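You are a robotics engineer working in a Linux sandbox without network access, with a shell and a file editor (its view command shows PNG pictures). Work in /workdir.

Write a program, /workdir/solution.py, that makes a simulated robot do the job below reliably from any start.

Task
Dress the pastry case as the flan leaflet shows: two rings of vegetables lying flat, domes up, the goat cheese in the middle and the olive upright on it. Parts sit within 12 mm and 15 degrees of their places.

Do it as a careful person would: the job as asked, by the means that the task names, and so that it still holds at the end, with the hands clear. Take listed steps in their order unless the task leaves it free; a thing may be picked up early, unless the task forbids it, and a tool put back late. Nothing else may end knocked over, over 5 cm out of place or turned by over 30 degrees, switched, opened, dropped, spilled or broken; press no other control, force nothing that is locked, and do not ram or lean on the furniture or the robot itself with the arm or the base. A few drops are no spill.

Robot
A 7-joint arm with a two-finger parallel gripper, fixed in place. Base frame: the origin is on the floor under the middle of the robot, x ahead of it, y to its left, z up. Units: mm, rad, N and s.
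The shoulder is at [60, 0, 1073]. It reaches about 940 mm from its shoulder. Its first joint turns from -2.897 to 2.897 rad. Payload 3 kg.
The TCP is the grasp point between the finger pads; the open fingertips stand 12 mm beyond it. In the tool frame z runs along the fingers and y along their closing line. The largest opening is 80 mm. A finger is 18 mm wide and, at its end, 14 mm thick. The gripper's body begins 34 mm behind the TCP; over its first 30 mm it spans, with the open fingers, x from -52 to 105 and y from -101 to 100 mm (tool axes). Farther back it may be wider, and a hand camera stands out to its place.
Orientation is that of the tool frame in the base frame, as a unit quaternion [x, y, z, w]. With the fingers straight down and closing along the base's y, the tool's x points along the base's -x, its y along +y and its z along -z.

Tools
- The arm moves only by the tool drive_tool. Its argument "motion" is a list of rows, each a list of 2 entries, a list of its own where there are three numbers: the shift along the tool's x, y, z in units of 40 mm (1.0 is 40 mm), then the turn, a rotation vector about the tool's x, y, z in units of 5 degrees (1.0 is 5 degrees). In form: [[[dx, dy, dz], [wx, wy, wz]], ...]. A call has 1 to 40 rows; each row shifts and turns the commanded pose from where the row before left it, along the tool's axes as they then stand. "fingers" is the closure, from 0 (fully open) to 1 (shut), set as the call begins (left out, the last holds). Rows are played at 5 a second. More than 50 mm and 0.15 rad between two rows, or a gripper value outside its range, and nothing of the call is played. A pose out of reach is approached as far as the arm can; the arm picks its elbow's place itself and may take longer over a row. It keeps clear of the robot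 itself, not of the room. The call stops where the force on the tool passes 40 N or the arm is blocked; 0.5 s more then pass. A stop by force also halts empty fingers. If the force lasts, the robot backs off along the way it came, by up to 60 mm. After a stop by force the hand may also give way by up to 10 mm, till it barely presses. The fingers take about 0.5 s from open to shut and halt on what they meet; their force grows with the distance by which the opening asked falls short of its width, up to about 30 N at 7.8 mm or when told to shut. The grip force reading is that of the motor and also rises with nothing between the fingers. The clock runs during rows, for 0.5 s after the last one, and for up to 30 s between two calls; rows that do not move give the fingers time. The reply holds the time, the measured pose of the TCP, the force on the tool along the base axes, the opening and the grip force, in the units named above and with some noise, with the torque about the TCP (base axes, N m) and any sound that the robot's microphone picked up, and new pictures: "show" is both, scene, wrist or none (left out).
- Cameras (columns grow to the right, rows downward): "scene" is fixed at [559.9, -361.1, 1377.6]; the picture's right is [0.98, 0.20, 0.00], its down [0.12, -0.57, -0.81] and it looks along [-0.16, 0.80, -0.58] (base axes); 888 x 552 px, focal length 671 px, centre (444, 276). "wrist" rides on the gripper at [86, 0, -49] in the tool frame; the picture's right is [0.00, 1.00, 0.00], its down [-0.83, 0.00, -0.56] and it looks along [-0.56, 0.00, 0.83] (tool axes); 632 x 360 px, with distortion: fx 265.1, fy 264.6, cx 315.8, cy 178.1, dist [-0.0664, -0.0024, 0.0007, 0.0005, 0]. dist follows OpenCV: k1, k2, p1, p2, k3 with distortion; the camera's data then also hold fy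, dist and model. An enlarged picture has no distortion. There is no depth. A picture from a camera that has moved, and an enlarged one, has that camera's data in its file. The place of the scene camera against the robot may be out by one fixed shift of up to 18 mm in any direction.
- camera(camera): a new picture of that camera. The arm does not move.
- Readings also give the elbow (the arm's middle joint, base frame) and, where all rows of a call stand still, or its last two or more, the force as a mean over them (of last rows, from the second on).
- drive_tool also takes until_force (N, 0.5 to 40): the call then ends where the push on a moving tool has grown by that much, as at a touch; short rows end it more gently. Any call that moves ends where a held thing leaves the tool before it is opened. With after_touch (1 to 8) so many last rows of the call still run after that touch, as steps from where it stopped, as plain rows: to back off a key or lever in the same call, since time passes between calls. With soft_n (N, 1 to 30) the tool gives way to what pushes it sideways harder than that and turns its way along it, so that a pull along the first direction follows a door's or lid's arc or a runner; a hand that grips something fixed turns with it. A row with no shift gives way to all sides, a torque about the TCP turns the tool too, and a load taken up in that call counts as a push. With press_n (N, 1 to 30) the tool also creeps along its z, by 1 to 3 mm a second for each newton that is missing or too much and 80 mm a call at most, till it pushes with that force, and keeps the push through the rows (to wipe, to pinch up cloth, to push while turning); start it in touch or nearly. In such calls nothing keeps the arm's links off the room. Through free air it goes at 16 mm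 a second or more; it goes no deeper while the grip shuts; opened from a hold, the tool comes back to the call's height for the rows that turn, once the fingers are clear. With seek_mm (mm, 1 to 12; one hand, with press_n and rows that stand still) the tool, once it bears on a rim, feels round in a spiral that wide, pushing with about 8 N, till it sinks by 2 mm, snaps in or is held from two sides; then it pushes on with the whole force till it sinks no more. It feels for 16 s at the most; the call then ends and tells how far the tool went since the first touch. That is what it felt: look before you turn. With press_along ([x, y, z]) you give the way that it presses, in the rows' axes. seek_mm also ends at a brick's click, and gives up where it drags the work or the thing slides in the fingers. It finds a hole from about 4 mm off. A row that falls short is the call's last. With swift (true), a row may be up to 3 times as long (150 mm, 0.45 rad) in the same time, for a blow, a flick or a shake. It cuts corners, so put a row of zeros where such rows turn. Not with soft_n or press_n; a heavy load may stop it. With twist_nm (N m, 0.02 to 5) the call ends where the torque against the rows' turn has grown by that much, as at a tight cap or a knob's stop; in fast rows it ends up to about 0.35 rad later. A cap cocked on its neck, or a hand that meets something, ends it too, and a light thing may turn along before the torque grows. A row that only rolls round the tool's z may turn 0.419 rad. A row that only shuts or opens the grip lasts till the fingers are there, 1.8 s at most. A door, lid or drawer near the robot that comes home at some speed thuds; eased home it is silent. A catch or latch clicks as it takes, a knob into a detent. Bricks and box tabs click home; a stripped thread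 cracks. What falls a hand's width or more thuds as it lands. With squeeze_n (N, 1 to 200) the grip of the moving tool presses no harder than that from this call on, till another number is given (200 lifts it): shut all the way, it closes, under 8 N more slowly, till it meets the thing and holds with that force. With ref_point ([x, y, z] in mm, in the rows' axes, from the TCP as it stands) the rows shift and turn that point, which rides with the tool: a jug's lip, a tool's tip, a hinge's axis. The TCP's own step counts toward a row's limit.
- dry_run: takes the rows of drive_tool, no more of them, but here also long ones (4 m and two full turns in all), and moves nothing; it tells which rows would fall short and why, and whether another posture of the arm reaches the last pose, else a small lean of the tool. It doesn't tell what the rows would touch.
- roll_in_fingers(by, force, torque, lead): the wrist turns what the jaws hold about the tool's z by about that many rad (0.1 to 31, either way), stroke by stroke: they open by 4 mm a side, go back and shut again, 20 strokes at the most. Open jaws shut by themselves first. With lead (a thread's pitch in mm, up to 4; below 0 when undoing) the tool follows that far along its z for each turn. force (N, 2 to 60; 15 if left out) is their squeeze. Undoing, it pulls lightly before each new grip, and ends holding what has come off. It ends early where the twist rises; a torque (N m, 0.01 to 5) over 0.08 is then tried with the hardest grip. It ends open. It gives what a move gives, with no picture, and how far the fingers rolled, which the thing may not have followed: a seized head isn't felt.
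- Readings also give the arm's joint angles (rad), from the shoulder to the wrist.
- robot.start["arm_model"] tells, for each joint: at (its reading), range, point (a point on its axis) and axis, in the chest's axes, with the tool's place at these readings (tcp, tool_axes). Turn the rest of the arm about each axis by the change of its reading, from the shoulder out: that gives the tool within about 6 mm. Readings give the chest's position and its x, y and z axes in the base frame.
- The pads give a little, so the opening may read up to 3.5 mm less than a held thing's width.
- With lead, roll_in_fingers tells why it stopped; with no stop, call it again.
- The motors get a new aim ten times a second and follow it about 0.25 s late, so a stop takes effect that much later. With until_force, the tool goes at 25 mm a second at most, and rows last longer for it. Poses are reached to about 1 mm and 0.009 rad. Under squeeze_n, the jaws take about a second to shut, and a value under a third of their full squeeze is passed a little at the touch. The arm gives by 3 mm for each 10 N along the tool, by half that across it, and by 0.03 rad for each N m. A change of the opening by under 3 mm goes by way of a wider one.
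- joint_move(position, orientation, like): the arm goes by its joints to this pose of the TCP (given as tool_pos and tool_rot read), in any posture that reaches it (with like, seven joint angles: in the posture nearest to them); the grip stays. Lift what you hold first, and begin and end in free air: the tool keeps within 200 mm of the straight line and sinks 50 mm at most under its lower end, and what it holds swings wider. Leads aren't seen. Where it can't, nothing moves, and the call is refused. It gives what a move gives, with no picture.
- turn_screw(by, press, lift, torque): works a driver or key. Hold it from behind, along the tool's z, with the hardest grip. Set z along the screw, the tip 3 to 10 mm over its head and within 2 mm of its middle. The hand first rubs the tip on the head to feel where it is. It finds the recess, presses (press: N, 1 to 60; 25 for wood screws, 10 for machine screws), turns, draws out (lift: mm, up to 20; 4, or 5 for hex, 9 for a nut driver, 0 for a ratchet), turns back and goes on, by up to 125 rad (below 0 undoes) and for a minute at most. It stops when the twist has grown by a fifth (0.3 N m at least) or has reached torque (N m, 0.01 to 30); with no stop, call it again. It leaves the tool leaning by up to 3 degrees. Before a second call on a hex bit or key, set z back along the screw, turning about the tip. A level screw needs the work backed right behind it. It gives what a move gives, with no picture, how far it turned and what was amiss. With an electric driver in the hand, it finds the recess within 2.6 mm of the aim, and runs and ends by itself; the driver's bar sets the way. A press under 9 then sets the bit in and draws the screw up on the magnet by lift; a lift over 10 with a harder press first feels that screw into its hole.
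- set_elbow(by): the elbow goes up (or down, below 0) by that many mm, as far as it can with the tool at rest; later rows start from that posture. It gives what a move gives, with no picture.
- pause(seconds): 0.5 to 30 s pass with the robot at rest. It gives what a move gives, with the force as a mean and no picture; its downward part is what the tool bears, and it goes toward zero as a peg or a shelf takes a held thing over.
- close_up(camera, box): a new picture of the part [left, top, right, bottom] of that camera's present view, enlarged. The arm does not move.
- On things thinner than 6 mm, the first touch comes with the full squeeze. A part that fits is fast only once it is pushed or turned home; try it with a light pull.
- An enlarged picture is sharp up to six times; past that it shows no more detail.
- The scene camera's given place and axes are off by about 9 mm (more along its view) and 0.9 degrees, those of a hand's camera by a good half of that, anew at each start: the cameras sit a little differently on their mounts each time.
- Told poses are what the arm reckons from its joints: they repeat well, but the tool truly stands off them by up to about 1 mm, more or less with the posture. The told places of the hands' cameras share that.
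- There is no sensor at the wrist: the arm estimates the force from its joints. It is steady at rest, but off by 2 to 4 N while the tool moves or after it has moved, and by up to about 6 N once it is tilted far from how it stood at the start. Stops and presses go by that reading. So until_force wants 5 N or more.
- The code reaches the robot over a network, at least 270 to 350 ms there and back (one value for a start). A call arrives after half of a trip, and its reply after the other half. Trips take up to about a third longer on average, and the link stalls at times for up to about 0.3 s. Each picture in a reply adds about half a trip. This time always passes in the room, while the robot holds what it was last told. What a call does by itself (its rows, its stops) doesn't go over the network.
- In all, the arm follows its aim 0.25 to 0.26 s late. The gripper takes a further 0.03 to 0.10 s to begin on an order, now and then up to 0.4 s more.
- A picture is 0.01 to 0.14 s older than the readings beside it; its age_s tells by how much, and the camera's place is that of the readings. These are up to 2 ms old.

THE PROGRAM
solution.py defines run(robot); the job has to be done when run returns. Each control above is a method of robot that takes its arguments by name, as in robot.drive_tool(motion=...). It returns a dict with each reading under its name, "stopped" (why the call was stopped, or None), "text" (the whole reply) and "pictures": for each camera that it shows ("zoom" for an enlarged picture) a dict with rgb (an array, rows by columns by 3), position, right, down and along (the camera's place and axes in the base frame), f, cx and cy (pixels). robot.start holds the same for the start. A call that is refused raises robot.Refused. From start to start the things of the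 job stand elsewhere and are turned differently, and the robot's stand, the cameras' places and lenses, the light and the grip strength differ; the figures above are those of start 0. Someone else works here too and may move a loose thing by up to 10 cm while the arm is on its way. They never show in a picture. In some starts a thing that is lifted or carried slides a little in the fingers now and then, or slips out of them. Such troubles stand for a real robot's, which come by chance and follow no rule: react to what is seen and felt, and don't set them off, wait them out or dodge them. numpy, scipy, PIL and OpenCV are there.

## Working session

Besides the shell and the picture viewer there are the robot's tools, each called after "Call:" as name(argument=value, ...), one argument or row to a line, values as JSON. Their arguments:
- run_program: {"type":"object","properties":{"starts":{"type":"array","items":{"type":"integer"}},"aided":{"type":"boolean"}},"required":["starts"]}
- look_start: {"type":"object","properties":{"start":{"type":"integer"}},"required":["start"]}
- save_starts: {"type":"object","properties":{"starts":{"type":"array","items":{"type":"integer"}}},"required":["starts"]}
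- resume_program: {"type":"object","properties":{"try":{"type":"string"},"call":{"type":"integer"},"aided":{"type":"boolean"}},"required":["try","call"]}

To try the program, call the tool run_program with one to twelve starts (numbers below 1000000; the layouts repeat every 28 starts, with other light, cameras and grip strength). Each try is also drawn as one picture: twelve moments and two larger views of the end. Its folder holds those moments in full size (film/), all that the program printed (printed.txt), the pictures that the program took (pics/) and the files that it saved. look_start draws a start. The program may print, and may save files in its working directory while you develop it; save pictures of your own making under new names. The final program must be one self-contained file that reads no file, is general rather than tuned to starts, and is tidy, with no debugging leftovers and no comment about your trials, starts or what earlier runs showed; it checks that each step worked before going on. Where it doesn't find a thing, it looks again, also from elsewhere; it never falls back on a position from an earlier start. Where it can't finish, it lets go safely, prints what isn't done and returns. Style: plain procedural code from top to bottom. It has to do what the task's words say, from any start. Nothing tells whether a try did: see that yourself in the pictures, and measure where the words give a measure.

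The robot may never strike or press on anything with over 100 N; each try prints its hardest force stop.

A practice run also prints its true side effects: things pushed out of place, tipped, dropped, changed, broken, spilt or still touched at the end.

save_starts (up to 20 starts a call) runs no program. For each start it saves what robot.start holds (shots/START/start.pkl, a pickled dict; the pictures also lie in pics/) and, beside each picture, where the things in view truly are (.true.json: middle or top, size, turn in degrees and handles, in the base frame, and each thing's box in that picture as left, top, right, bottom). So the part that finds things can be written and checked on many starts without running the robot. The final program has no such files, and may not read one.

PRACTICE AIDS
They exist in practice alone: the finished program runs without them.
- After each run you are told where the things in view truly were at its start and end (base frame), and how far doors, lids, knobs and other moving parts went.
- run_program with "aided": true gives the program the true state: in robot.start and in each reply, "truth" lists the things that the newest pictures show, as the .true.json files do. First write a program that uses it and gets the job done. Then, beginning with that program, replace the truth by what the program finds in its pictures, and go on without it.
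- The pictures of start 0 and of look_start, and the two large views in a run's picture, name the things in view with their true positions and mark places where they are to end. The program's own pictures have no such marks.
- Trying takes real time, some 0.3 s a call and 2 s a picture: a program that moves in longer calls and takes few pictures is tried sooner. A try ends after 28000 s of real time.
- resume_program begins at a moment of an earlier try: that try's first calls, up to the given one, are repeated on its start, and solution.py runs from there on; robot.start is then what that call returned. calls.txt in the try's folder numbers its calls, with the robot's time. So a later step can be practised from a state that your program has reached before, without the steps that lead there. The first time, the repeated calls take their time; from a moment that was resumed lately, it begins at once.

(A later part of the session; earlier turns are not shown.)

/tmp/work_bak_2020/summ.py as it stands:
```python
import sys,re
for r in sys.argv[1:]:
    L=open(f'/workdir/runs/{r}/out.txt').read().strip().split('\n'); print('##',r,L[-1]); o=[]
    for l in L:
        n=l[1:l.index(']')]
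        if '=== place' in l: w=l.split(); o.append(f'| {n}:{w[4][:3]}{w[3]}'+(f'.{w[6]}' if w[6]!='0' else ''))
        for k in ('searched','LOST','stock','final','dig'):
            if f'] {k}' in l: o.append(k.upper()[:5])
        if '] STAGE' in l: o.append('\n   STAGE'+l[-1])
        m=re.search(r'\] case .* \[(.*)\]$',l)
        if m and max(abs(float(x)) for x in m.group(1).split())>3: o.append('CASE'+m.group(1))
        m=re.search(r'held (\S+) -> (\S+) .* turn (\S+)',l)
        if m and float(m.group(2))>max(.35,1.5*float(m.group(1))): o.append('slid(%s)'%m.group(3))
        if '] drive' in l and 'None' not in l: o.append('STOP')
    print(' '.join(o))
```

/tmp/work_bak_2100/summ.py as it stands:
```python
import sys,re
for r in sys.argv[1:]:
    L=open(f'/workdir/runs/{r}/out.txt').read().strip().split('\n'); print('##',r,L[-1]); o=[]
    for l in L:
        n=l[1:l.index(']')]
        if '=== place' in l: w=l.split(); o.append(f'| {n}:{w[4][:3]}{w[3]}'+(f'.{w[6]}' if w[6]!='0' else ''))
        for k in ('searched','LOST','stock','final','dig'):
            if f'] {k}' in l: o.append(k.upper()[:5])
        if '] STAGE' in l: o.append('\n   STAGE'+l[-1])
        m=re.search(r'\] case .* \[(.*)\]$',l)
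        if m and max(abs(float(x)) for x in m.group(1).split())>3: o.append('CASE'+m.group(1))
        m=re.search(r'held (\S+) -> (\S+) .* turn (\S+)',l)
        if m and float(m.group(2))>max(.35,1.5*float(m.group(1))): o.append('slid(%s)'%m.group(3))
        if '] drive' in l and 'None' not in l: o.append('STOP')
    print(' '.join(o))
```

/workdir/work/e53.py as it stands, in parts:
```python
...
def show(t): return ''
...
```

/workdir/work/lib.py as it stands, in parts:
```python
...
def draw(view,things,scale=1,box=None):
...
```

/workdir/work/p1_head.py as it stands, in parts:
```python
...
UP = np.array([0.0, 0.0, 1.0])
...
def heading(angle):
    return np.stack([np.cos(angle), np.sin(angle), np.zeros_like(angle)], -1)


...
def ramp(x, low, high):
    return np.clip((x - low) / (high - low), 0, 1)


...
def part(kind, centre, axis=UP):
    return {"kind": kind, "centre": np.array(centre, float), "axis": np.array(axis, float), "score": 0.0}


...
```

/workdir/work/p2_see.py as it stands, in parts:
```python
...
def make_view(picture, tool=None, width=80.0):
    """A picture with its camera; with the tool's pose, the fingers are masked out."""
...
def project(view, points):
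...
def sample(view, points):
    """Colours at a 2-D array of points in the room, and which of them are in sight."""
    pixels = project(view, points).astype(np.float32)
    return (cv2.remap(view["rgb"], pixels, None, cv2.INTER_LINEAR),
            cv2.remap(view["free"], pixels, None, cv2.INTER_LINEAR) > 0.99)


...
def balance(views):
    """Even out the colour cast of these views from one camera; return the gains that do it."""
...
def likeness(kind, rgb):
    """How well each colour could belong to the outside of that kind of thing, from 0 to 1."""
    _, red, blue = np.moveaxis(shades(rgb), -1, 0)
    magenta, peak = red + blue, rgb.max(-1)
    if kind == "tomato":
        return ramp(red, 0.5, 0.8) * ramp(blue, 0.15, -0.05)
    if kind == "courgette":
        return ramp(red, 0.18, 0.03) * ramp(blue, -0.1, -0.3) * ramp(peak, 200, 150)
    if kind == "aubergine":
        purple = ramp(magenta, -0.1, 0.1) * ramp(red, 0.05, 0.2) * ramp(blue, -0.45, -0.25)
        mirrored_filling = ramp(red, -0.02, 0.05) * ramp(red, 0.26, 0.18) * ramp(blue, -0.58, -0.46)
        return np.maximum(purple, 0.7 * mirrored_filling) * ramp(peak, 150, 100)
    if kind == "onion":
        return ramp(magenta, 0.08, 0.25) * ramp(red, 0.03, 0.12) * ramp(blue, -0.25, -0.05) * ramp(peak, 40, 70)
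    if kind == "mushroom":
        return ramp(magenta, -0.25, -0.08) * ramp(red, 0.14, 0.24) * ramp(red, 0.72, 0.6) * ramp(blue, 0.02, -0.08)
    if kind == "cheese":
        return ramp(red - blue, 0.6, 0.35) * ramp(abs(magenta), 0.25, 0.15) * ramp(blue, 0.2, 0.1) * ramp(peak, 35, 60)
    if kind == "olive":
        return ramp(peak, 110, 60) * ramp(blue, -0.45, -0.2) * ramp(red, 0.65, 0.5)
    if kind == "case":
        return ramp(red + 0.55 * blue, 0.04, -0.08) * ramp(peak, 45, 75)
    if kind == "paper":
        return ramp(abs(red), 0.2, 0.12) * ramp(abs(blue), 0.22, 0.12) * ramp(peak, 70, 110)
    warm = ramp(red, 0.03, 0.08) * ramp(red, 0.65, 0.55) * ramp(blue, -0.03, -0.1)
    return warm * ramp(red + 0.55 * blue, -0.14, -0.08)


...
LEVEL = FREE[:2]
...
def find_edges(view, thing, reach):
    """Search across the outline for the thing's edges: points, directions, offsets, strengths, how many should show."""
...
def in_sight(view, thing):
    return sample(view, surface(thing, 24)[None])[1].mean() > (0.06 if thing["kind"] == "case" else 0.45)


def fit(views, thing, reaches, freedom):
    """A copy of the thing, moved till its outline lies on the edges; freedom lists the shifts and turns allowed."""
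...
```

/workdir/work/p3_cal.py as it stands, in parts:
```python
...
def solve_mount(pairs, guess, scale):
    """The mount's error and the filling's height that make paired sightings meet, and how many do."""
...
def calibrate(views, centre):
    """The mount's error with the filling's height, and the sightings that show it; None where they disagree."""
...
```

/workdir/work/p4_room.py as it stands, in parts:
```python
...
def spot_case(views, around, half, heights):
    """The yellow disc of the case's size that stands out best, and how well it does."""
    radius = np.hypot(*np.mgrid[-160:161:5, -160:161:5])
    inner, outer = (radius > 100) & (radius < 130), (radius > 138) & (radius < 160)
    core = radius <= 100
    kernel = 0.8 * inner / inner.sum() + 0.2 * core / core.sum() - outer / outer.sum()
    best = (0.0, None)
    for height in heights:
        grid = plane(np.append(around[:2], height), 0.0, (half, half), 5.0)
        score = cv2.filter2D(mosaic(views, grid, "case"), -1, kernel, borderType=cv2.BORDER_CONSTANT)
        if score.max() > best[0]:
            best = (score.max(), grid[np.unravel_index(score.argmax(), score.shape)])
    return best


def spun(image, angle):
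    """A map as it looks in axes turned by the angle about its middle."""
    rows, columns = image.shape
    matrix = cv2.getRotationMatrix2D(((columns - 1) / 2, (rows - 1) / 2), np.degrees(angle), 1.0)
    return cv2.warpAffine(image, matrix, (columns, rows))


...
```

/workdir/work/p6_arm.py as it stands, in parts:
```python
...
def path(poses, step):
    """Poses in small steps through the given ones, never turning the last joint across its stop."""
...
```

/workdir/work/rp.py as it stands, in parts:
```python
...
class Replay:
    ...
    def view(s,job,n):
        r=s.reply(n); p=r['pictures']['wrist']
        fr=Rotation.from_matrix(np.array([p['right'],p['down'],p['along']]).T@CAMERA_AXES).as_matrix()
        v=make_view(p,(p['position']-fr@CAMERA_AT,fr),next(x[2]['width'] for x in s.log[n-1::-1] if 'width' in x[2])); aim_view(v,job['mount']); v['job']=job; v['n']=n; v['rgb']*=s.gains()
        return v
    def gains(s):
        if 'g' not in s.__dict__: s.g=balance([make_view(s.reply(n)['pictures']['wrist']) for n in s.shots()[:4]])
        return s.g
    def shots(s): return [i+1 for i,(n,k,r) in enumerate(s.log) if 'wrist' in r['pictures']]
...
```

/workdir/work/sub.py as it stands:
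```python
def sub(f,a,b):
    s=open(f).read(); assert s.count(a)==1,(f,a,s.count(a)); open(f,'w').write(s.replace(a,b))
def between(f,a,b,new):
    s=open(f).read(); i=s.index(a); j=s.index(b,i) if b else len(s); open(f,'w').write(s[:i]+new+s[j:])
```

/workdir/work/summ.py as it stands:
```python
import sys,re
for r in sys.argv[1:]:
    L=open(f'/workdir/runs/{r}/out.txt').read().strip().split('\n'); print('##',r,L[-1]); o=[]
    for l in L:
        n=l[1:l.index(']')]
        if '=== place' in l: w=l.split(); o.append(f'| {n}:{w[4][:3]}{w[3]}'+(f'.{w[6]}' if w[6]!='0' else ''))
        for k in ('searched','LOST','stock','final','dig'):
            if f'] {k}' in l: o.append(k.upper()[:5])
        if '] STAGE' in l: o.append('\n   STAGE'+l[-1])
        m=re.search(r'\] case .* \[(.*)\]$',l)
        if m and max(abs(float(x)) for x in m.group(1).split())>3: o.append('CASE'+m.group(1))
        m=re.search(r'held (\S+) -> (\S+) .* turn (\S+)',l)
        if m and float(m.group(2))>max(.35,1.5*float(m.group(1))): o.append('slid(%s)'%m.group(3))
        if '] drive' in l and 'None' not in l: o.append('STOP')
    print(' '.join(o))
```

View /workdir/work/t.png

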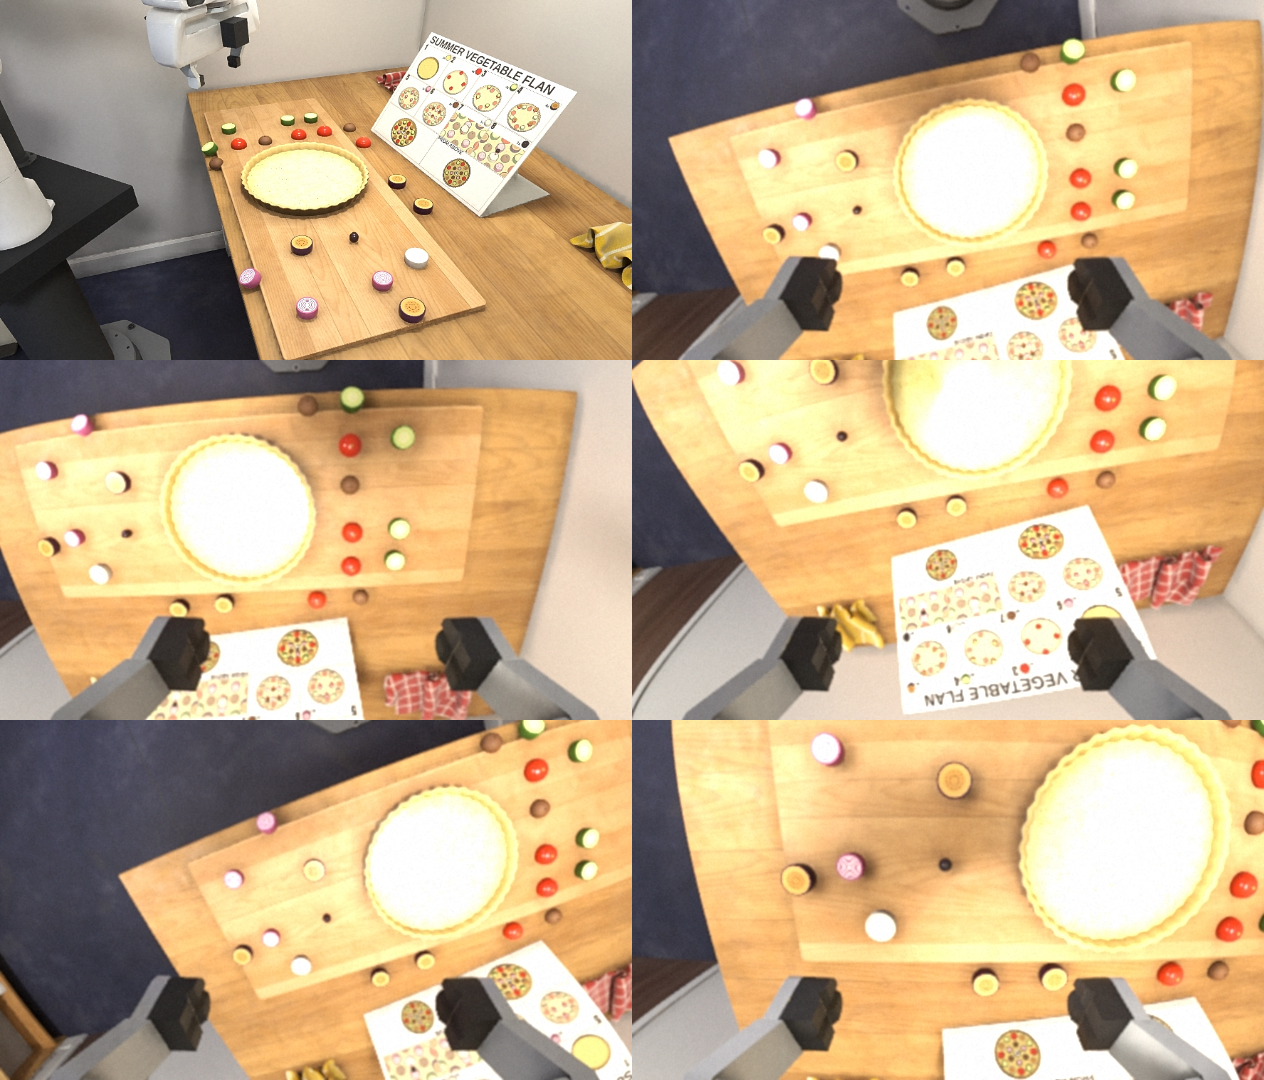

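```bash
cd /workdir/work && cat > e71.py <<'E'
import glob,os,cv2,numpy as np,pickle
rows={}
for d in sorted(glob.glob('/workdir/runs/0[12]*_start*')):
    s=int(d.split('start')[1])
    fs=sorted(glob.glob(d+'/pics/*_wrist.png'),key=lambda f:int(os.path.basename(f).split('_')[0]))
    if len(fs)<6 or s in rows: continue
    ims=[cv2.imread(f)[...,::-1] for f in fs[:5]]
    a=np.concatenate([i[::4,::4].reshape(-1,3) for i in ims[1:]]).astype(float)
    wood=(a[:,0]>a[:,2]*1.4)&(a[:,0]>80)
    rows[s]=((a[:,0]>250).mean(),(a.min(1)>245).mean(),np.median(a[wood],axis=0),(ims[0][...,0]>250).mean(),np.median(ims[0].reshape(-1,3),axis=0),os.path.basename(d))
for s,r in sorted(rows.items(),key=lambda x:-x[1][2][1]): print(s,'%.2f %.2f'%r[:2],r[2],'%.2f'%r[3],r[4],r[5][:3])
E
python e71.py; ls ../shots | wc -l; ls ../shots | sort -n | tr '\n' ' '; cat ../runs/022_start170/pics/000_wrist.json 2>/dev/null || ls ../runs/022_start170/pics | head -3
```

```text
170 0.43 0.09 [252. 195. 123.] 0.43 [232. 180. 127.] 022
37 0.21 0.05 [225. 175. 125.] 0.35 [226. 186. 147.] 015
118 0.17 0.04 [225. 175. 119.] 0.00 [100.  81.  82.] 016
6 0.16 0.03 [212. 171. 117.] 0.10 [114.  94.  95.] 010
112 0.18 0.06 [213. 164. 113.] 0.20 [195. 156. 119.] 016
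114 0.07 0.01 [203. 162. 112.] 0.05 [77. 77. 93.] 016
3 0.13 0.01 [213. 157. 104.] 0.04 [189. 143. 101.] 012
168 0.17 0.02 [212. 157. 106.] 0.33 [209. 165. 122.] 022
148 0.04 0.00 [187. 155. 107.] 0.05 [177. 147. 108.] 020
119 0.08 0.01 [196. 154. 103.] 0.17 [194.  154.5 111. ] 016
181 0.06 0.02 [189. 154. 108.] 0.05 [151. 137. 101.] 022
0 0.10 0.00 [200. 153. 104.] 0.16 [142. 116. 105.] 012
143 0.10 0.00 [200. 152. 103.] 0.07 [140. 123.  93.] 020
174 0.11 0.00 [203. 152. 100.] 0.08 [132. 103.  95.] 022
1 0.04 0.01 [198. 151. 104.] 0.00 [93. 85. 79.] 011
9 0.10 0.01 [196. 151.  99.] 0.09 [181. 140.  97.] 012
145 0.09 0.00 [200. 151. 100.] 0.16 [204. 157. 108.] 020
94 0.05 0.01 [181. 150. 104.] 0.00 [72. 65. 74.] 015
169 0.08 0.00 [198. 150.  95.] 0.16 [189. 142.  98.] 022
171 0.02 0.00 [190. 150. 102.] 0.06 [175. 144. 105.] 022
113 0.08 0.00 [206. 148.  92.] 0.05 [108.  91.  69.] 016
39 0.04 0.00 [189. 146.  94.] 0.00 [85. 76. 63.] 015
88 0.02 0.00 [194. 145.  93.] 0.03 [153. 117.  80.] 015
172 0.05 0.00 [187. 145.  97.] 0.08 [179. 140.  98.] 022
173 0.03 0.00 [190. 145.  93.] 0.02 [171. 136.  96.] 022
150 0.05 0.00 [188. 144.  97.] 0.10 [174. 138. 100.] 020
40 0.00 0.00 [181. 143. 100.] 0.00 [189. 154. 118.] 015
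175 0.02 0.00 [182. 143.  97.] 0.05 [141. 126.  94.] 022
115 0.05 0.00 [190. 142.  94.] 0.11 [183. 140.  96.] 016
68 0.05 0.00 [188. 141.  94.] 0.09 [191. 147. 104.] 015
90 0.00 0.00 [182. 140.  97.] 0.00 [95. 87. 80.] 015
116 0.03 0.00 [177. 140.  99.] 0.00 [123. 107.  83.] 016
141 0.04 0.00 [184. 140.  95.] 0.14 [192. 150. 111.] 020
142 0.03 0.00 [186. 140.  93.] 0.06 [65. 60. 72.] 020
146 0.03 0.00 [181. 140.  95.] 0.03 [103.  93.  80.] 020
176 0.00 0.00 [182. 138.  91.] 0.00 [171. 135.  95.] 022
36 0.01 0.00 [180. 137.  97.] 0.05 [169. 131. 100.] 015
41 0.04 0.00 [181. 137.  88.] 0.05 [164. 128.  89.] 015
4 0.02 0.00 [192. 136.  89.] 0.00 [134.  95.  63.] 012
149 0.02 0.00 [177. 135.  90.] 0.01 [154. 124.  87.] 020
2 0.01 0.00 [176. 132.  86.] 0.09 [179. 135.  93.] 012
117 0.01 0.00 [172. 129.  86.] 0.00 [142. 106.  76.] 016
91 0.01 0.00 [172. 126.  83.] 0.01 [162. 123.  88.] 015
153 0.01 0.00 [166. 125.  83.] 0.02 [93. 75. 73.] 020
178 0.00 0.00 [167. 124.  81.] 0.00 [94. 76. 67.] 022
5 0.01 0.00 [166. 123.  82.] 0.00 [159. 122.  85.] 012
151 0.00 0.00 [166. 123.  80.] 0.10 [171. 127.  89.] 020
177 0.00 0.00 [158. 123.  87.] 0.00 [146. 116.  86.] 022
152 0.00 0.00 [156. 121.  81.] 0.02 [160. 128.  95.] 020
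7 0.00 0.00 [161. 120.  78.] 0.00 [154. 120.  86.] 012
63 0.00 0.00 [152. 119.  85.] 0.00 [104. 100.  80.] 015
8 0.00 0.00 [163. 118.  78.] 0.00 [134. 100.  69.] 011
147 0.00 0.00 [149. 112.  76.] 0.00 [121.  99.  72.] 020
84 0.00 0.00 [142. 107.  72.] 0.00 [87. 66. 65.] 015
54
0 1 2 3 4 5 6 7 8 9 10 11 12 13 28 29 30 31 32 33 34 35 36 37 38 39 40 41 56 57 58 59 60 61 62 63 64 65 66 67 68 69 84 85 86 87 88 89 90 91 92 93 94 95 {"position": [383.7, 185.2, 1148.8], "right": [0.0004, 1.0, -0.001], "down": [0.8271, 0.0002, 0.5621], "along": [0.5621, -0.0011, -0.8271], "f": 265.1, "cx": 315.8, "cy": 178.1, "fy": 264.6, "dist": [-0.0664, -0.0024, 0.0007, 0.0005, 0], "model": "radial", "age_s": 0.113}
```

```bash
cd /workdir/work && cat > e72.py <<'E'
from rp import *
R=Replay('022_start170')
job=R.job(51); job['mount']=np.array([-2.9,6.6,8.9,.0056,.0059,-.0042])
case=part('case',(509.5,382,788.4)); job['case']=case; job['board']['centre'][2]=762.4
print(R.gains())
ims=[]
for n in R.shots()[:26]+[67,75,86,106]:
    v=R.view(job,n)
    if not in_sight(v,case): continue
    f=fit([v],case,[8,5,4],LEVEL)
    ring=lambda r,z: sample(v,(case['centre']+z*UP+r*heading(np.arange(60)*np.pi/30))[None])
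    o=[]
    for r,z in ((60,-17),(110,-17),(130,0),(155,-26)):
        c,s=ring(r,z); o.append(np.median(c[s],axis=0).round() if s.any() else None)
    print(n,show(f),*o)
    if n in (3,11,43,45,67,86):
        im=draw(v,[]); sp,ou,fo,st,_=find_edges(v,f,4)
        for q,k in zip(project(v,sp+ou*fo[:,None]),st): cv2.circle(im,tuple(np.rint(q).astype(int)),1,(255,0,0) if k>.5 else (0,0,255),-1)
        ims.append(im)
cv2.imwrite('t.png',np.vstack([np.hstack(ims[i:i+2]) for i in (0,2,4)]))
E
rm -f t.png; python e72.py
```

```text
[0.96 1.   1.11]
3 cas(509,381,788.4|0|0.56) [243. 254. 283.] [243. 254. 265.] [244. 252. 191.] [243. 221. 167.]
5 cas(508,382,788.4|0|0.56) [243. 254. 283.] [244. 255. 267.] [244. 253. 194.] [243. 217. 166.]
7 cas(512,382,788.4|0|0.48) [243. 255. 282.] [243. 254. 263.] [244. 254. 212.] [243. 227. 169.]
9 cas(510,380,788.4|0|0.71) [243. 255. 283.] [243. 255. 260.] [244. 254. 198.] [243. 227. 175.]
11 cas(511,380,788.4|0|0.65) [243. 255. 283.] [243. 255. 262.] [244. 254. 201.] [243. 242. 182.]
15 cas(512,380,788.4|0|0.97) [243. 254. 207.] [243. 254. 198.] [241. 232. 152.] [224. 178. 130.]
17 cas(511,380,788.4|0|0.96) [243. 237. 162.] [243. 252. 171.] [216. 189. 119.] [196. 152. 102.]
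19 cas(511,381,788.4|0|0.92) None [161. 149.  96.] [132. 109.  68.] [140. 107.  76.]
21 cas(511,380,788.4|0|0.80) [243. 255. 275.] [243. 254. 249.] [244. 254. 207.] [242. 216. 143.]
25 cas(508,385,788.4|0|0.86) None [243. 254. 256.] [244. 254. 206.] [244. 208. 151.]
27 cas(506,385,788.4|0|0.83) [243. 254. 282.] [243. 254. 282.] [243. 254. 196.] [242. 239. 177.]
29 cas(511,382,788.4|0|0.82) [243. 254. 187.] [243. 254. 230.] [243. 252. 191.] [242. 225. 168.]
31 cas(512,379,788.4|0|0.84) [244. 255. 283.] [244. 255. 278.] [243. 253. 207.] [243. 233. 173.]
35 cas(510,379,788.4|0|0.79) [243. 254. 282.] [244. 254. 262.] [244. 254. 203.] [243. 230. 166.]
37 cas(509,381,788.4|0|0.81) [243. 255. 272.] [243. 255. 246.] [244. 253. 197.] [243. 209. 152.]
39 cas(508,382,788.4|0|0.91) [243. 254. 261.] [244. 255. 239.] [244. 251. 191.] [242. 195. 144.]
41 cas(511,379,788.4|0|0.75) [243. 255. 283.] [244. 254. 257.] [243. 250. 170.] [242. 216. 152.]
43 cas(511,381,788.4|0|0.83) [244. 255. 274.] [244. 254. 243.] [243. 252. 184.] [243. 221. 160.]
45 cas(510,382,788.4|0|0.73) [243. 244. 174.] [243. 253. 185.] [243. 240. 165.] [242. 205. 151.]
47 cas(509,384,788.4|0|0.58) [243. 253. 230.] [243. 255. 242.] [244. 255. 213.] [243. 244. 173.]
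49 cas(505,383,788.4|0|0.63) [243. 254. 254.] [243. 254. 275.] [243. 254. 221.] [243. 240. 155.]
51 cas(510,381,788.4|0|0.82) [243. 253. 186.] [243. 254. 216.] [244. 253. 183.] [243. 226. 152.]
53 cas(511,384,788.4|0|0.91) [244. 255. 279.] [243. 255. 237.] [244. 254. 197.] [243. 237. 158.]
67 cas(510,381,788.4|0|0.93) [243. 254. 204.] [243. 254. 211.] [244. 244. 165.] [242. 190. 128.]
75 cas(510,382,788.4|0|0.88) [243. 254. 198.] [243. 253. 212.] [243. 251. 174.] [240. 186. 134.]
86 cas(509,381,788.4|0|0.65) [243. 252. 179.] [243. 254. 227.] [244. 254. 204.] [241. 211. 149.]
106 cas(508,382,788.4|0|0.67) [243. 226. 151.] [243. 254. 214.] [244. 253. 191.] [241. 215. 150.]
```

View /workdir/work/t.png

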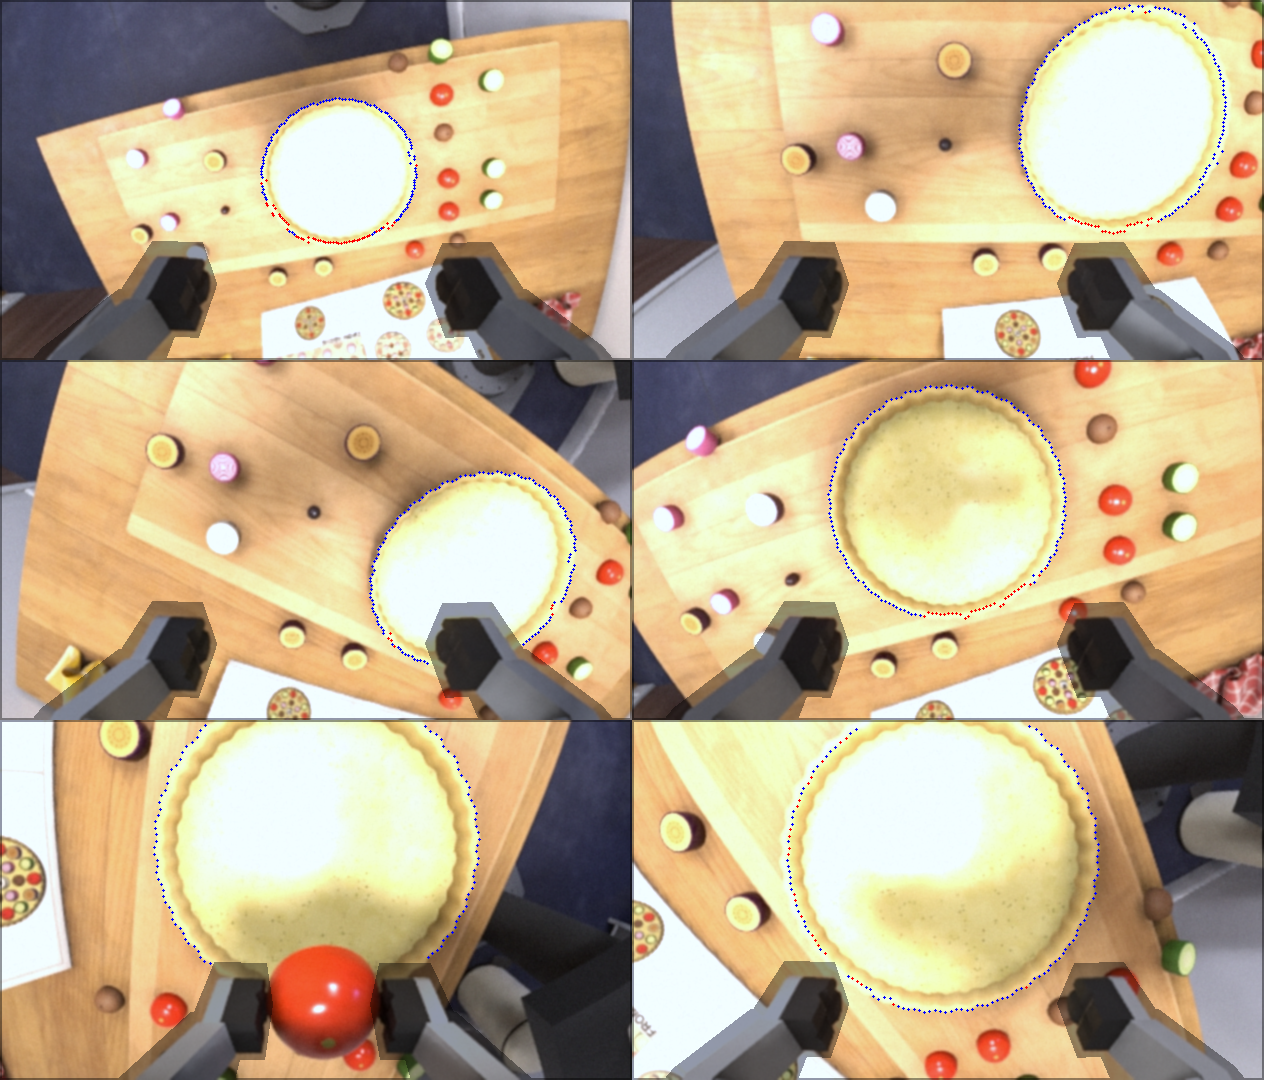

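```bash
cd /workdir/work && for r in ../runs/01[256]* ../runs/02[02]*; do echo -n "$(basename $r | sed s/_start/:/)=$(grep -c '=== place' $r/out.txt)/$(grep '=== place' $r/out.txt | awk '{print $7}' | sort -n | tail -1) "; done; echo; cat e66.py; cat > e73.py <<'E'
from rp import *
import sys
_l=likeness
def likeness(kind,rgb):
    if kind=='glare':
        g=rgb[...,1]
        return np.maximum(_l('case',rgb)*ramp(g,215,195),ramp(g,238,250))
    return _l(kind,rgb)
_m=mosaic
for d in sorted(glob.glob('/workdir/runs/022*')+glob.glob('/workdir/runs/01[56]_start37')+glob.glob('/workdir/runs/016_start11[248]')+glob.glob('/workdir/runs/015_start84')+glob.glob('/workdir/runs/012_start6')):
    R=Replay(os.path.basename(d)); job=dict(mount=np.zeros(6))
    high=[R.view(job,n) for n in R.shots()[:4]]
    for v in high: del v['job']
    v=make_view(R.start['pictures']['scene']); balance([v]); s,c=spot_case([v],np.zeros(3),1100,np.arange(600,920,20))
    o=[]
    for kind in ('case','glare'):
        mosaic=lambda vs,g,k:_m(vs,g,kind)
        s2,c2=spot_case(high,c,250,c[2]+np.arange(-90,60,8))
        f=fit(high,part('case',c2-3*UP),[25,12,6,4],LEVEL)
        o+=['%.2f'%s2,show(f)]
    mosaic=_m
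    print(os.path.basename(d),'%.2f'%s,c,*o,flush=True)
E
time python e73.py
```

```text
012:0=21/1 012:1=20/0 012:2=21/1 012:3=24/3 012:4=24/1 012:5=22/1 012:7=23/1 012:9=20/0 015:36=32/11 015:37=22/1 015:39=26/5 015:40=21/1 015:41=23/1 015:63=22/1 015:68=24/1 015:84=22/1 015:88=21/1 015:90=25/2 015:91=21/1 015:94=21/1 016:112=27/4 016:113=25/4 016:114=21/0 016:115=26/4 016:116=21/1 016:117=33/11 016:118=25/2 016:119=35/11 016:36=26/4 016:39=23/2 016:68=33/4 016:94=35/11 020:141=31/4 020:142=23/1 020:143=29/4 020:145=27/2 020:146=24/2 020:147=24/2 020:148=23/1 020:149=22/1 020:150=22/1 020:151=22/1 020:152=20/0 020:153=24/1 022:168=22/1 022:169=22/1 022:170=221/11 022:171=20/0 022:172=23/1 022:173=21/1 022:174=22/1 022:175=21/1 022:176=22/1 022:177=20/0 022:178=22/1 022:181=20/0 
from rp import *
import sys
runs=sorted(os.path.basename(d) for p in sys.argv[2:] for d in glob.glob('/workdir/runs/'+p))[int(sys.argv[1])::2]
for run in runs:
    R=Replay(run); job=R.job(100 if run!='016_start112' else 120); S=R.shots(); R.g=job['gains'] if 'gains' in job else R.gains()
    j=dict(job,mount=np.zeros(6)); close=[R.view(j,n) for n in S[4:9]]
    c=job['case']['centre']-17*UP
    res=calibrate(close,c+np.array([3,-3,6.]))
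    if res is None: print(run,None); continue
    g,pairs=res; m=solve_mount(pairs,g,1.0)[1]
    print(run,'%.1f'%g[6],len(pairs),m,g[:3].round(1),'logged',job['mount'][:3].round(1),'%.1f'%c[2],flush=True)
015_start37 0.98 [355. 365. 800.] 0.85 cas(362,384,779.0|0|0.85) 0.85 cas(362,384,779.0|0|0.85)
015_start84 0.98 [495. 465. 820.] 0.98 cas(495,495,791.0|0|0.92) 0.98 cas(495,495,791.0|0|0.92)
016_start112 0.97 [495. 480. 820.] 0.85 cas(494,492,783.0|0|0.88) 0.85 cas(494,492,783.0|0|0.88)
016_start114 0.96 [490. 360. 800.] 0.89 cas(510,375,787.0|0|0.89) 0.89 cas(510,375,787.0|0|0.89)
016_start118 0.93 [505. 420. 820.] 0.53 cas(501,451,799.0|0|0.80) 0.53 cas(501,451,799.0|0|0.80)
022_start168 0.99 [470. 485. 820.] 0.96 cas(490,500,783.0|0|0.87) 0.96 cas(490,500,783.0|0|0.87)
022_start169 0.53 [405. 455. 800.] 0.93 cas(400,482,795.0|0|0.90) 0.93 cas(400,482,795.0|0|0.90)
022_start170 0.87 [535. 350. 840.] 0.50 cas(663,225,819.0|0|0.17) 0.50 cas(663,225,819.0|0|0.17)
022_start171 0.98 [460. 360. 800.] 0.92 cas(441,368,779.0|0|0.90) 0.92 cas(441,368,779.0|0|0.90)
022_start172 0.96 [525. 365. 820.] 0.94 cas(511,382,799.0|0|0.84) 0.94 cas(511,382,799.0|0|0.84)
022_start173 0.97 [390. 395. 820.] 0.96 cas(398,416,791.0|0|0.92) 0.96 cas(398,416,791.0|0|0.92)
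022_start174 0.97 [505. 435. 820.] 0.97 cas(510,445,791.0|0|0.93) 0.97 cas(510,445,791.0|0|0.93)
022_start175 0.99 [295. 465. 820.] 0.94 cas(301,450,791.0|0|0.86) 0.94 cas(301,450,791.0|0|0.86)
022_start176 0.88 [300. 535. 820.] 0.96 cas(294,528,791.0|0|0.94) 0.96 cas(294,528,791.0|0|0.94)
022_start177 0.99 [380. 375. 800.] 0.97 cas(364,382,795.0|0|0.85) 0.97 cas(364,382,795.0|0|0.85)
022_start178 0.84 [430. 450. 800.] 0.98 cas(442,450,795.0|0|0.88) 0.98 cas(442,450,795.0|0|0.88)
022_start181 0.98 [455. 450. 800.] 0.94 cas(444,456,787.0|0|0.80) 0.94 cas(444,456,787.0|0|0.80)
real	0m37.361s
user	0m35.408s
sys	0m2.198s
```

Call:
save_starts(
  starts=[196,197,198,199,200,201,202,203,204,205,206,207,208,209,224,225,226,227,228,229],
)

```text
shots/196: start.pkl, pics/000_scene.true.json, pics/000_wrist.true.json
shots/197: start.pkl, pics/000_scene.true.json, pics/000_wrist.true.json
shots/198: start.pkl, pics/000_scene.true.json, pics/000_wrist.true.json
shots/199: start.pkl, pics/000_scene.true.json, pics/000_wrist.true.json
shots/200: start.pkl, pics/000_scene.true.json, pics/000_wrist.true.json
shots/201: start.pkl, pics/000_scene.true.json, pics/000_wrist.true.json
shots/202: start.pkl, pics/000_scene.true.json, pics/000_wrist.true.json
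shots/203: start.pkl, pics/000_scene.true.json, pics/000_wrist.true.json
shots/204: start.pkl, pics/000_scene.true.json, pics/000_wrist.true.json
shots/205: start.pkl, pics/000_scene.true.json, pics/000_wrist.true.json
shots/206: start.pkl, pics/000_scene.true.json, pics/000_wrist.true.json
shots/207: start.pkl, pics/000_scene.true.json, pics/000_wrist.true.json
shots/208: start.pkl, pics/000_scene.true.json, pics/000_wrist.true.json
shots/209: start.pkl, pics/000_scene.true.json, pics/000_wrist.true.json
shots/224: start.pkl, pics/000_scene.true.json, pics/000_wrist.true.json
shots/225: start.pkl, pics/000_scene.true.json, pics/000_wrist.true.json
shots/226: start.pkl, pics/000_scene.true.json, pics/000_wrist.true.json
shots/227: start.pkl, pics/000_scene.true.json, pics/000_wrist.true.json
shots/228: start.pkl, pics/000_scene.true.json, pics/000_wrist.true.json
shots/229: start.pkl, pics/000_scene.true.json, pics/000_wrist.true.json
```

```bash
cd /workdir/work && grep -n "spot_case\|def mosaic\|def calibrate\|def map_table" p*.py && sed -n '/^def rough_case/,/^def overview/p;/^def map_table/,/^def facing/p;/^def get_bearings/,/^def check_case/p' p8_main.py
```

```text
p3_cal.py:80:def calibrate(views, centre):
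p4_room.py:5:def mosaic(views, grid, kind):
p4_room.py:15:def spot_case(views, around, half, heights):
p8_main.py:11:        return spot_case([view], np.zeros(3), 1100, heights)
p8_main.py:41:def map_table(job, views, filling):
p8_main.py:83:        centre = spot_case(high, centre, 250, centre[2] + np.arange(-90, 60, 8))[1]
p8_main.py:129:            spot = spot_case([view], case["centre"], 320, case["centre"][2:])[1]
def rough_case(job):
    """Find the case roughly with the scene camera, or else by sweeping the hand camera round."""
    heights = np.arange(600, 920, 20)

    def search(view):
        balance([view])
        return spot_case([view], np.zeros(3), 1100, heights)

    best = search(make_view(job["robot"].start["pictures"]["scene"]))
    tcp, frame = pose(job)
    level = max(tcp[2], SHOULDER[2] + 30)
    drive(job, [(np.append(tcp[:2], level), frame)], fingers=0.0)
    for angle in bearing(tcp) + np.array([0.0, 0.6, -0.6, 1.2, -1.2]):
        if best[0] > 0.75:
            break
        drive(job, [(heading(angle) * 480 + level * UP, hand(angle, 0.2))])
        views = [snap(job), make_view(job["robot"].camera(camera="scene")["pictures"]["scene"])]
        best = max(best, *map(search, views), key=lambda found: found[0])
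    return best[1] if best[0] > 0.45 else None


def overview(job, centre, swing):
def map_table(job, views, filling):
    """Settle the case, the board and the leaflet; tell whether all three were seen."""
    job["case"] = fit(views, part("case", filling + RIM_OVER_FILLING * UP), [25, 12, 6, 4], LEVEL)
    centre = job["case"]["centre"] - (RIM_OVER_FILLING + FILLING_OVER_BOARD) * UP
    board = find_board(views, centre, bearing(centre) - np.pi / 2, np.radians(np.arange(-45, 46)), 4.0)
    job["board"] = find_board(views, board["centre"], board["angle"], np.radians(np.arange(-1.5, 1.6, 0.25)), 1.5)
    job["leaflet"] = find_leaflet(views, job["board"])
    note("table", show(job["case"]), job["board"]["centre"], job["board"]["half"] * 2, "%.2f %.3f leaflet %.2f" % (np.degrees(job["board"]["angle"]), job["board"]["score"], job["leaflet"]["score"]))  #D
    return job["board"]["score"] > 0.012 and job["leaflet"]["score"] > 0.3


def facing(job):
def get_bearings(job):
    """Find the case, the board and the leaflet, calibrate the hand camera and list the parts."""
    for swing in (0.0, 0.3, -0.3):
        centre = rough_case(job)
        if centre is None:
            return False
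        high = overview(job, centre, swing)
        job["gains"] = job["gains"] * balance(high)
        centre = spot_case(high, centre, 250, centre[2] + np.arange(-90, 60, 8))[1]
        if centre is None or not map_table(job, high, centre - 20 * UP):
            continue
        close = []
        for retry in (0.0, 0.5):
            filling = job["case"]["centre"] - RIM_OVER_FILLING * UP
            close += [look(job, filling, height, facing(job) + yaw + retry, slant, pitch)
                      for height, yaw, slant, pitch in CALIBRATION_VIEWS]
            calibration = calibrate(close, filling)
            if calibration:
                break
            find_case(job)
        else:
            continue
        solution, pairs = calibration
        set_mount(job, high + close, solution)
        views = high + close + survey(job)
        take_full_stock(job, views)
        flat = [thing for thing in job["things"] if tilt(thing) < 0.01]
        pairs += match_parts(views, flat, solution[6])
        set_mount(job, views, solve_mount(pairs, solution, 1.0)[0])
        take_full_stock(job, views)
        check_case(job)
        return True
    return False


def set_mount(job, views, solution):
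    """Adopt a solution for the camera's mount and the filling's height."""
    job["mount"] = solution[:6]
    note("mount", solution[:3], solution[3:6] * 1000, solution[6:])  #D
    for view in views:
        aim_view(view, job["mount"])
    rise = solution[6] + RIM_OVER_FILLING - job["case"]["centre"][2]
    for thing in job["things"]:
        thing["centre"] = thing["centre"] + rise * UP
    map_table(job, views, np.append(job["case"]["centre"][:2], solution[6]))


def find_case(job):
    """Look down on the case and follow it if it has moved; return the last view."""
    for height, swing in ((250, 0.0), (330, 0.5), (330, -0.8)):
        case = job["case"]
        view = look(job, case["centre"] - RIM_OVER_FILLING * UP, height, lean_and_yaw(*pose(job))[1] + swing, 0.17, 0.3)
        found = fit([view], case, [8, 5, 4], LEVEL)
        if found["score"] < 0.7:
            spot = spot_case([view], case["centre"], 320, case["centre"][2:])[1]
            moved = fit([view], case if spot is None else part("case", spot), [25, 12, 6, 4], LEVEL)
            found = moved if moved["score"] > found["score"] + 0.1 else found
        shift = found["centre"] - case["centre"]
        note("case", show(found), shift)  #D
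        if found["score"] > 0.5:
            job["case"] = dict(found, centre=case["centre"] + shift * (0.3 if length(shift) < 3 else 1.0))
            if length(shift) < 10:
                break
            for thing in job["things"]:
                if length(thing["centre"] - case["centre"]) < CASE_WALL[0, 0]:
                    thing["centre"] = thing["centre"] + shift
    return view


def check_case(job, sides=0):
```

```bash
cd /workdir/work && cat d.py | head -30; cat ../shots/196/pics/000_wrist.true.json | head -c 600; for r in 015_start36 016_start117 016_start119 016_start94; do python summ.py $r | tail -n +2 | tail -c 700; echo; done
```

```text
import pickle,numpy as np,cv2,sys
sys.path.insert(0,'/workdir/work')
from tile import tile
def load(s): return pickle.load(open(f'/workdir/runs/005_start{s}/log.pkl','rb'))
STARTS=[0,1,2,5,6,7,8,11]
{"time_s": 0.0, "things": [{"name": "pastry case", "centre": [493.0, 499.0, 775.0], "size": [272.0, 272.0, 26.0], "yaw": 41.0, "tilt": 0, "foot_top_z": [762.0, 788.0], "box": [274, 201, 444, 315]}, {"name": "tomato half", "centre": [284.0, 442.0, 772.0], "size": [40.0, 40.0, 21.0], "yaw": -63.0, "tilt": 0, "foot_top_z": [762.0, 783.0], "box": [309, 139, 341, 170]}, {"name": "courgette round", "centre": [186.0, 458.0, 766.0], "size": [38.0, 38.0, 17.0], "yaw": -97.0, "tilt": 30, "foot_top_z": [746.0, 787.0], "box": [322, 56, 361, 95]}, {"name": "aubergine round", "centre": [597.0, 185.0, 770.0]STOCK STOCK | 39:tom0 | 57:tom1 | 75:tom2 | 93:tom3 | 111:cou4 slid(0) | 129:cou5 | 147:cou6 slid(0) | 165:cou7 | 183:aub8 | 187:aub8.1 | 205:aub9 | 223:aub10 slid(-0) | 241:aub11 | 259:oni12 slid(-2) | 279:oni13 slid(-2) | 299:oni14 slid(-2) | 317:mus15 | 337:mus16 | 357:mus17 | 375:che18 | 397:oli19 | 401:oli19.1 | 405:oli19.2 |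 409:oli19.3 STOCK | 430:oli19.4 | 434:oli19.5 | 438:oli19.6 | 442:oli19.7 STOCK | 463:oli19.8 | 467:oli19.9 | 471:oli19.10 | 475:oli19.11 STOCK FINAL

STOCK STOP STOCK | 48:tom0 slid(22) | 66:tom1 | 84:tom2 | 102:tom3 | 120:cou4 | 138:cou5 | 156:cou6 | 174:cou7 | 192:aub8 slid(0) | 210:aub8.1 | 228:aub9 | 246:aub10 | 264:aub11 slid(-0) | 282:oni12 | 300:oni13 slid(-1) | 318:oni14 slid(-2) | 338:mus15 | 358:mus16 | 376:mus17 | 396:che18 | 416:oli19 FINAL 
   STAGE3 SEARC | 464:mus15 STOCK | 485:mus15.1 STOCK | 508:mus15.2 STOCK | 529:mus15.3 STOCK | 550:mus15.4 STOCK | 573:mus15.5 STOCK | 594:mus15.6 STOCK | 615:mus15.7 STOCK | 636:mus15.8 STOCK | 657:mus15.9 STOCK | 678:mus15.10 STOCK | 701:mus15.11 STOCK FINAL

STOCK STOP STOCK | 48:tom0 | 66:tom1 | 84:tom2 | 102:tom3 LOST SEARC | 121:tom3.1 | 139:cou4 | 157:cou5 | 175:cou6 | 193:cou7 | 211:aub8 | 215:aub8.1 | 233:aub9 | 253:aub10 | 271:aub11 | 289:oni12 | 307:oni13 | 325:oni14 | 345:mus15 | 365:mus16 slid(-3) | 385:mus17 | 405:che18 | 427:oli19 slid(-0) FINAL 
   STAGE2 SEARC | 483:oni14 STOCK | 504:oni14.1 STOCK | 525:oni14.2 STOCK | 546:oni14.3 STOCK | 567:oni14.4 STOCK | 588:oni14.5 STOCK | 615:oni14.6 STOCK | 636:oni14.7 CASE 0.4 -3.6  0.  STOCK | 663:oni14.8 CASE-0.5  3.8  0.  STOCK | 684:oni14.9 STOCK | 705:oni14.10 STOCK | 726:oni14.11 STOCK | 753:mus15 FINAL

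STOCK STOCK | 41:tom0 | 59:tom1 | 77:tom2 | 95:tom3 STOP | 113:cou4 | 131:cou5 | 149:cou6 | 167:cou7 | 185:aub8 slid(-0) | 203:aub9 | 221:aub10 | 239:aub11 slid(-0) | 257:oni12 | 275:oni13 | 293:oni14 | 313:mus15 | 331:mus16 | 351:mus17 | 369:che18 | 389:oli19 FINAL 
   STAGE3 SEARC | 443:mus17 slid(-18) STOP slid(-5) STOP | 468:mus17.1 | 494:mus17.2 slid(10) STOP | 514:mus17.3 STOCK | 537:mus17.4 | 555:mus17.5 | 579:mus17.6 STOP | 599:mus17.7 STOCK | 620:mus17.8 | 644:mus17.9 slid(9) STOP | 664:mus17.10 | 688:mus17.11 STOCK | 709:che18 | 729:che18.1 | 751:oli19 FINAL
```

```bash
cd /workdir/work && python - <<'E'
from sub import *
sub('p2_see.py','''    if kind == "paper":
''','''    if kind == "glaring case":
        return np.maximum(likeness("case", rgb) * ramp(rgb[..., 1], 215, 195), ramp(rgb[..., 1], 238, 250))
    if kind == "paper":
''')
sub('p4_room.py','''def spot_case(views, around, half, heights):
    """The yellow disc of the case's size that stands out best, and how well it does."""
''','''def spot_case(views, around, half, heights, kind="case"):
    """How well the likeliest disc of the case's size and colour stands out, and where it is."""
''')
sub('p4_room.py','''mosaic(views, grid, "case"), -1, kernel''','''mosaic(views, grid, kind), -1, kernel''')
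sub('p4_room.py','''def spun(image, angle):''','''def find_rim(views, around, half, heights):
    """The best fit of the case's rim; in glare the wood turns as yellow as the pastry, and the pastry turns white."""
    spots = [spot_case(views, around, half, heights, kind)[1] for kind in ("case", "glaring case")]
    fits = [fit(views, part("case", spot), [25, 12, 6, 4], LEVEL) for spot in spots + [around] if spot is not None]
    return max(fits, key=lambda found: found["score"])


def spun(image, angle):''')
sub('p8_main.py','''    return job["board"]["score"] > 0.012 and job["leaflet"]["score"] > 0.3
''','''    return job["case"]["score"] > 0.4 and job["board"]["score"] > 0.012 and job["leaflet"]["score"] > 0.3
''')
sub('p8_main.py','''            spot = spot_case([view], case["centre"], 320, case["centre"][2:])[1]
            moved = fit([view], case if spot is None else part("case", spot), [25, 12, 6, 4], LEVEL)
''','''            moved = find_rim([view], case["centre"], 320, case["centre"][2:])
''')
E
cat > e73.py <<'E'
from rp import *
import sys
for d in sorted(glob.glob('/workdir/runs/022*')+glob.glob('/workdir/runs/01[56]_start37')+glob.glob('/workdir/runs/016_start11[248]')+glob.glob('/workdir/runs/015_start84'))[int(sys.argv[1])::2]:
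    R=Replay(os.path.basename(d)); job=dict(mount=np.zeros(6))
    S=R.shots(); k=0
    while np.linalg.norm(np.array(R.log[S[k]][2].get('tool_pos',[0,0,0])))<1: k+=1
    k=2 if 'scene' in R.log[3][2]['pictures'] else 0
    S=S[len([1 for x in R.log[:20] if 'scene' in x[2]['pictures']]):]
    high=[R.view(job,n) for n in S[:4]]
    for v in high: del v['job']
    v=make_view(R.start['pictures']['scene']); balance([v]); s,c=spot_case([v],np.zeros(3),1100,np.arange(600,920,20))
    o=[]
    for kind in ('case','glaring case'):
        s2,c2=spot_case(high,c,250,c[2]+np.arange(-90,60,8),kind)
        f=fit(high,part('case',c2),[25,12,6,4],LEVEL)
        o+=['%.2f'%s2,show(f)]
    f=find_rim(high,c,250,c[2]+np.arange(-90,60,8)); o+=['->',show(f)]
    if '022' in d:
        close=[R.view(job,n) for n in S[4:10]]
        res=calibrate(close,f['centre']-20*UP if '170' not in d else np.array([663,225,799.]))
        if res: o+=[len(res[1]),solve_mount(res[1],res[0],1.0)[1],'%.1f'%res[0][6]]
    print(os.path.basename(d),'%.2f'%s,*o,flush=True)
E
(python e73.py 0 > o1.txt 2>&1 & python e73.py 1 > o2.txt 2>&1; wait); sort o1.txt o2.txt
```

```text
015_start37 0.98 0.85 cas(361,383,782.0|0|0.82) 0.83 cas(364,391,758.0|0|0.31) -> cas(361,383,782.0|0|0.82)
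015_start84 0.98 0.98 cas(495,495,794.0|0|0.92) 0.97 cas(495,495,794.0|0|0.92) -> cas(495,495,794.0|0|0.92)
016_start112 0.97 0.85 cas(494,492,786.0|0|0.92) 0.76 cas(498,493,770.0|0|0.39) -> cas(494,492,786.0|0|0.92)
016_start114 0.96 0.89 cas(509,374,790.0|0|0.88) 0.61 cas(511,376,782.0|0|0.80) -> cas(509,374,790.0|0|0.88)
016_start118 0.93 0.53 cas(500,450,802.0|0|0.71) 0.48 cas(503,454,786.0|0|0.70) -> cas(500,450,802.0|0|0.71)
022_start168 0.99 0.96 cas(489,499,786.0|0|0.92) 0.69 cas(489,499,786.0|0|0.92) -> cas(489,499,786.0|0|0.92) 130 130 771.3
022_start169 0.53 0.94 cas(399,482,798.0|0|0.94) 0.67 cas(399,482,798.0|0|0.94) -> cas(399,482,798.0|0|0.94) 119 119 771.9
022_start170 0.87 0.50 cas(663,226,822.0|0|0.16) 0.67 cas(504,377,798.0|0|0.60) -> cas(504,377,798.0|0|0.60) 104 93 762.6
022_start171 0.98 0.92 cas(440,368,782.0|0|0.86) 0.53 cas(440,367,782.0|0|0.86) -> cas(440,368,782.0|0|0.86) 120 120 771.6
022_start172 0.96 0.94 cas(510,382,802.0|0|0.89) 0.69 cas(510,382,802.0|0|0.89) -> cas(510,382,802.0|0|0.89) 125 125 772.8
022_start173 0.97 0.96 cas(397,415,794.0|0|0.92) 0.54 cas(396,412,802.0|0|0.73) -> cas(397,415,794.0|0|0.92) 130 130 771.4
022_start174 0.97 0.97 cas(509,445,794.0|0|0.90) 0.64 cas(509,445,794.0|0|0.90) -> cas(509,445,794.0|0|0.90) 124 124 771.2
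022_start175 0.99 0.94 cas(301,449,794.0|0|0.92) 0.57 cas(298,445,810.0|0|0.54) -> cas(301,449,794.0|0|0.92) 124 124 772.0
022_start176 0.88 0.96 cas(294,527,794.0|0|0.94) 0.53 cas(293,525,802.0|0|0.72) -> cas(294,527,794.0|0|0.94) 126 126 771.2
022_start177 0.99 0.97 cas(363,381,798.0|0|0.91) 0.71 cas(362,379,806.0|0|0.81) -> cas(363,381,800.0|0|0.93) 129 129 771.1
022_start178 0.84 0.98 cas(441,450,798.0|0|0.93) 0.67 cas(439,448,806.0|0|0.77) -> cas(441,450,798.0|0|0.93) 130 130 771.3
022_start181 0.98 0.94 cas(443,455,790.0|0|0.87) 0.68 cas(443,455,790.0|0|0.87) -> cas(443,455,790.0|0|0.87) 125 125 771.5
```

Call:
save_starts(
  starts=[230,231,232,233,234,235,236,237,252,253,254,255,256,257,258,259,260,261,262,263],
)

```text
shots/230: start.pkl, pics/000_scene.true.json, pics/000_wrist.true.json
shots/231: start.pkl, pics/000_scene.true.json, pics/000_wrist.true.json
shots/232: start.pkl, pics/000_scene.true.json, pics/000_wrist.true.json
shots/233: start.pkl, pics/000_scene.true.json, pics/000_wrist.true.json
shots/234: start.pkl, pics/000_scene.true.json, pics/000_wrist.true.json
shots/235: start.pkl, pics/000_scene.true.json, pics/000_wrist.true.json
shots/236: start.pkl, pics/000_scene.true.json, pics/000_wrist.true.json
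shots/237: start.pkl, pics/000_scene.true.json, pics/000_wrist.true.json
shots/252: start.pkl, pics/000_scene.true.json, pics/000_wrist.true.json
shots/253: start.pkl, pics/000_scene.true.json, pics/000_wrist.true.json
shots/254: start.pkl, pics/000_scene.true.json, pics/000_wrist.true.json
shots/255: start.pkl, pics/000_scene.true.json, pics/000_wrist.true.json
shots/256: start.pkl, pics/000_scene.true.json, pics/000_wrist.true.json
shots/257: start.pkl, pics/000_scene.true.json, pics/000_wrist.true.json
shots/258: start.pkl, pics/000_scene.true.json, pics/000_wrist.true.json
shots/259: start.pkl, pics/000_scene.true.json, pics/000_wrist.true.json
shots/260: start.pkl, pics/000_scene.true.json, pics/000_wrist.true.json
shots/261: start.pkl, pics/000_scene.true.json, pics/000_wrist.true.json
shots/262: start.pkl, pics/000_scene.true.json, pics/000_wrist.true.json
shots/263: start.pkl, pics/000_scene.true.json, pics/000_wrist.true.json
```

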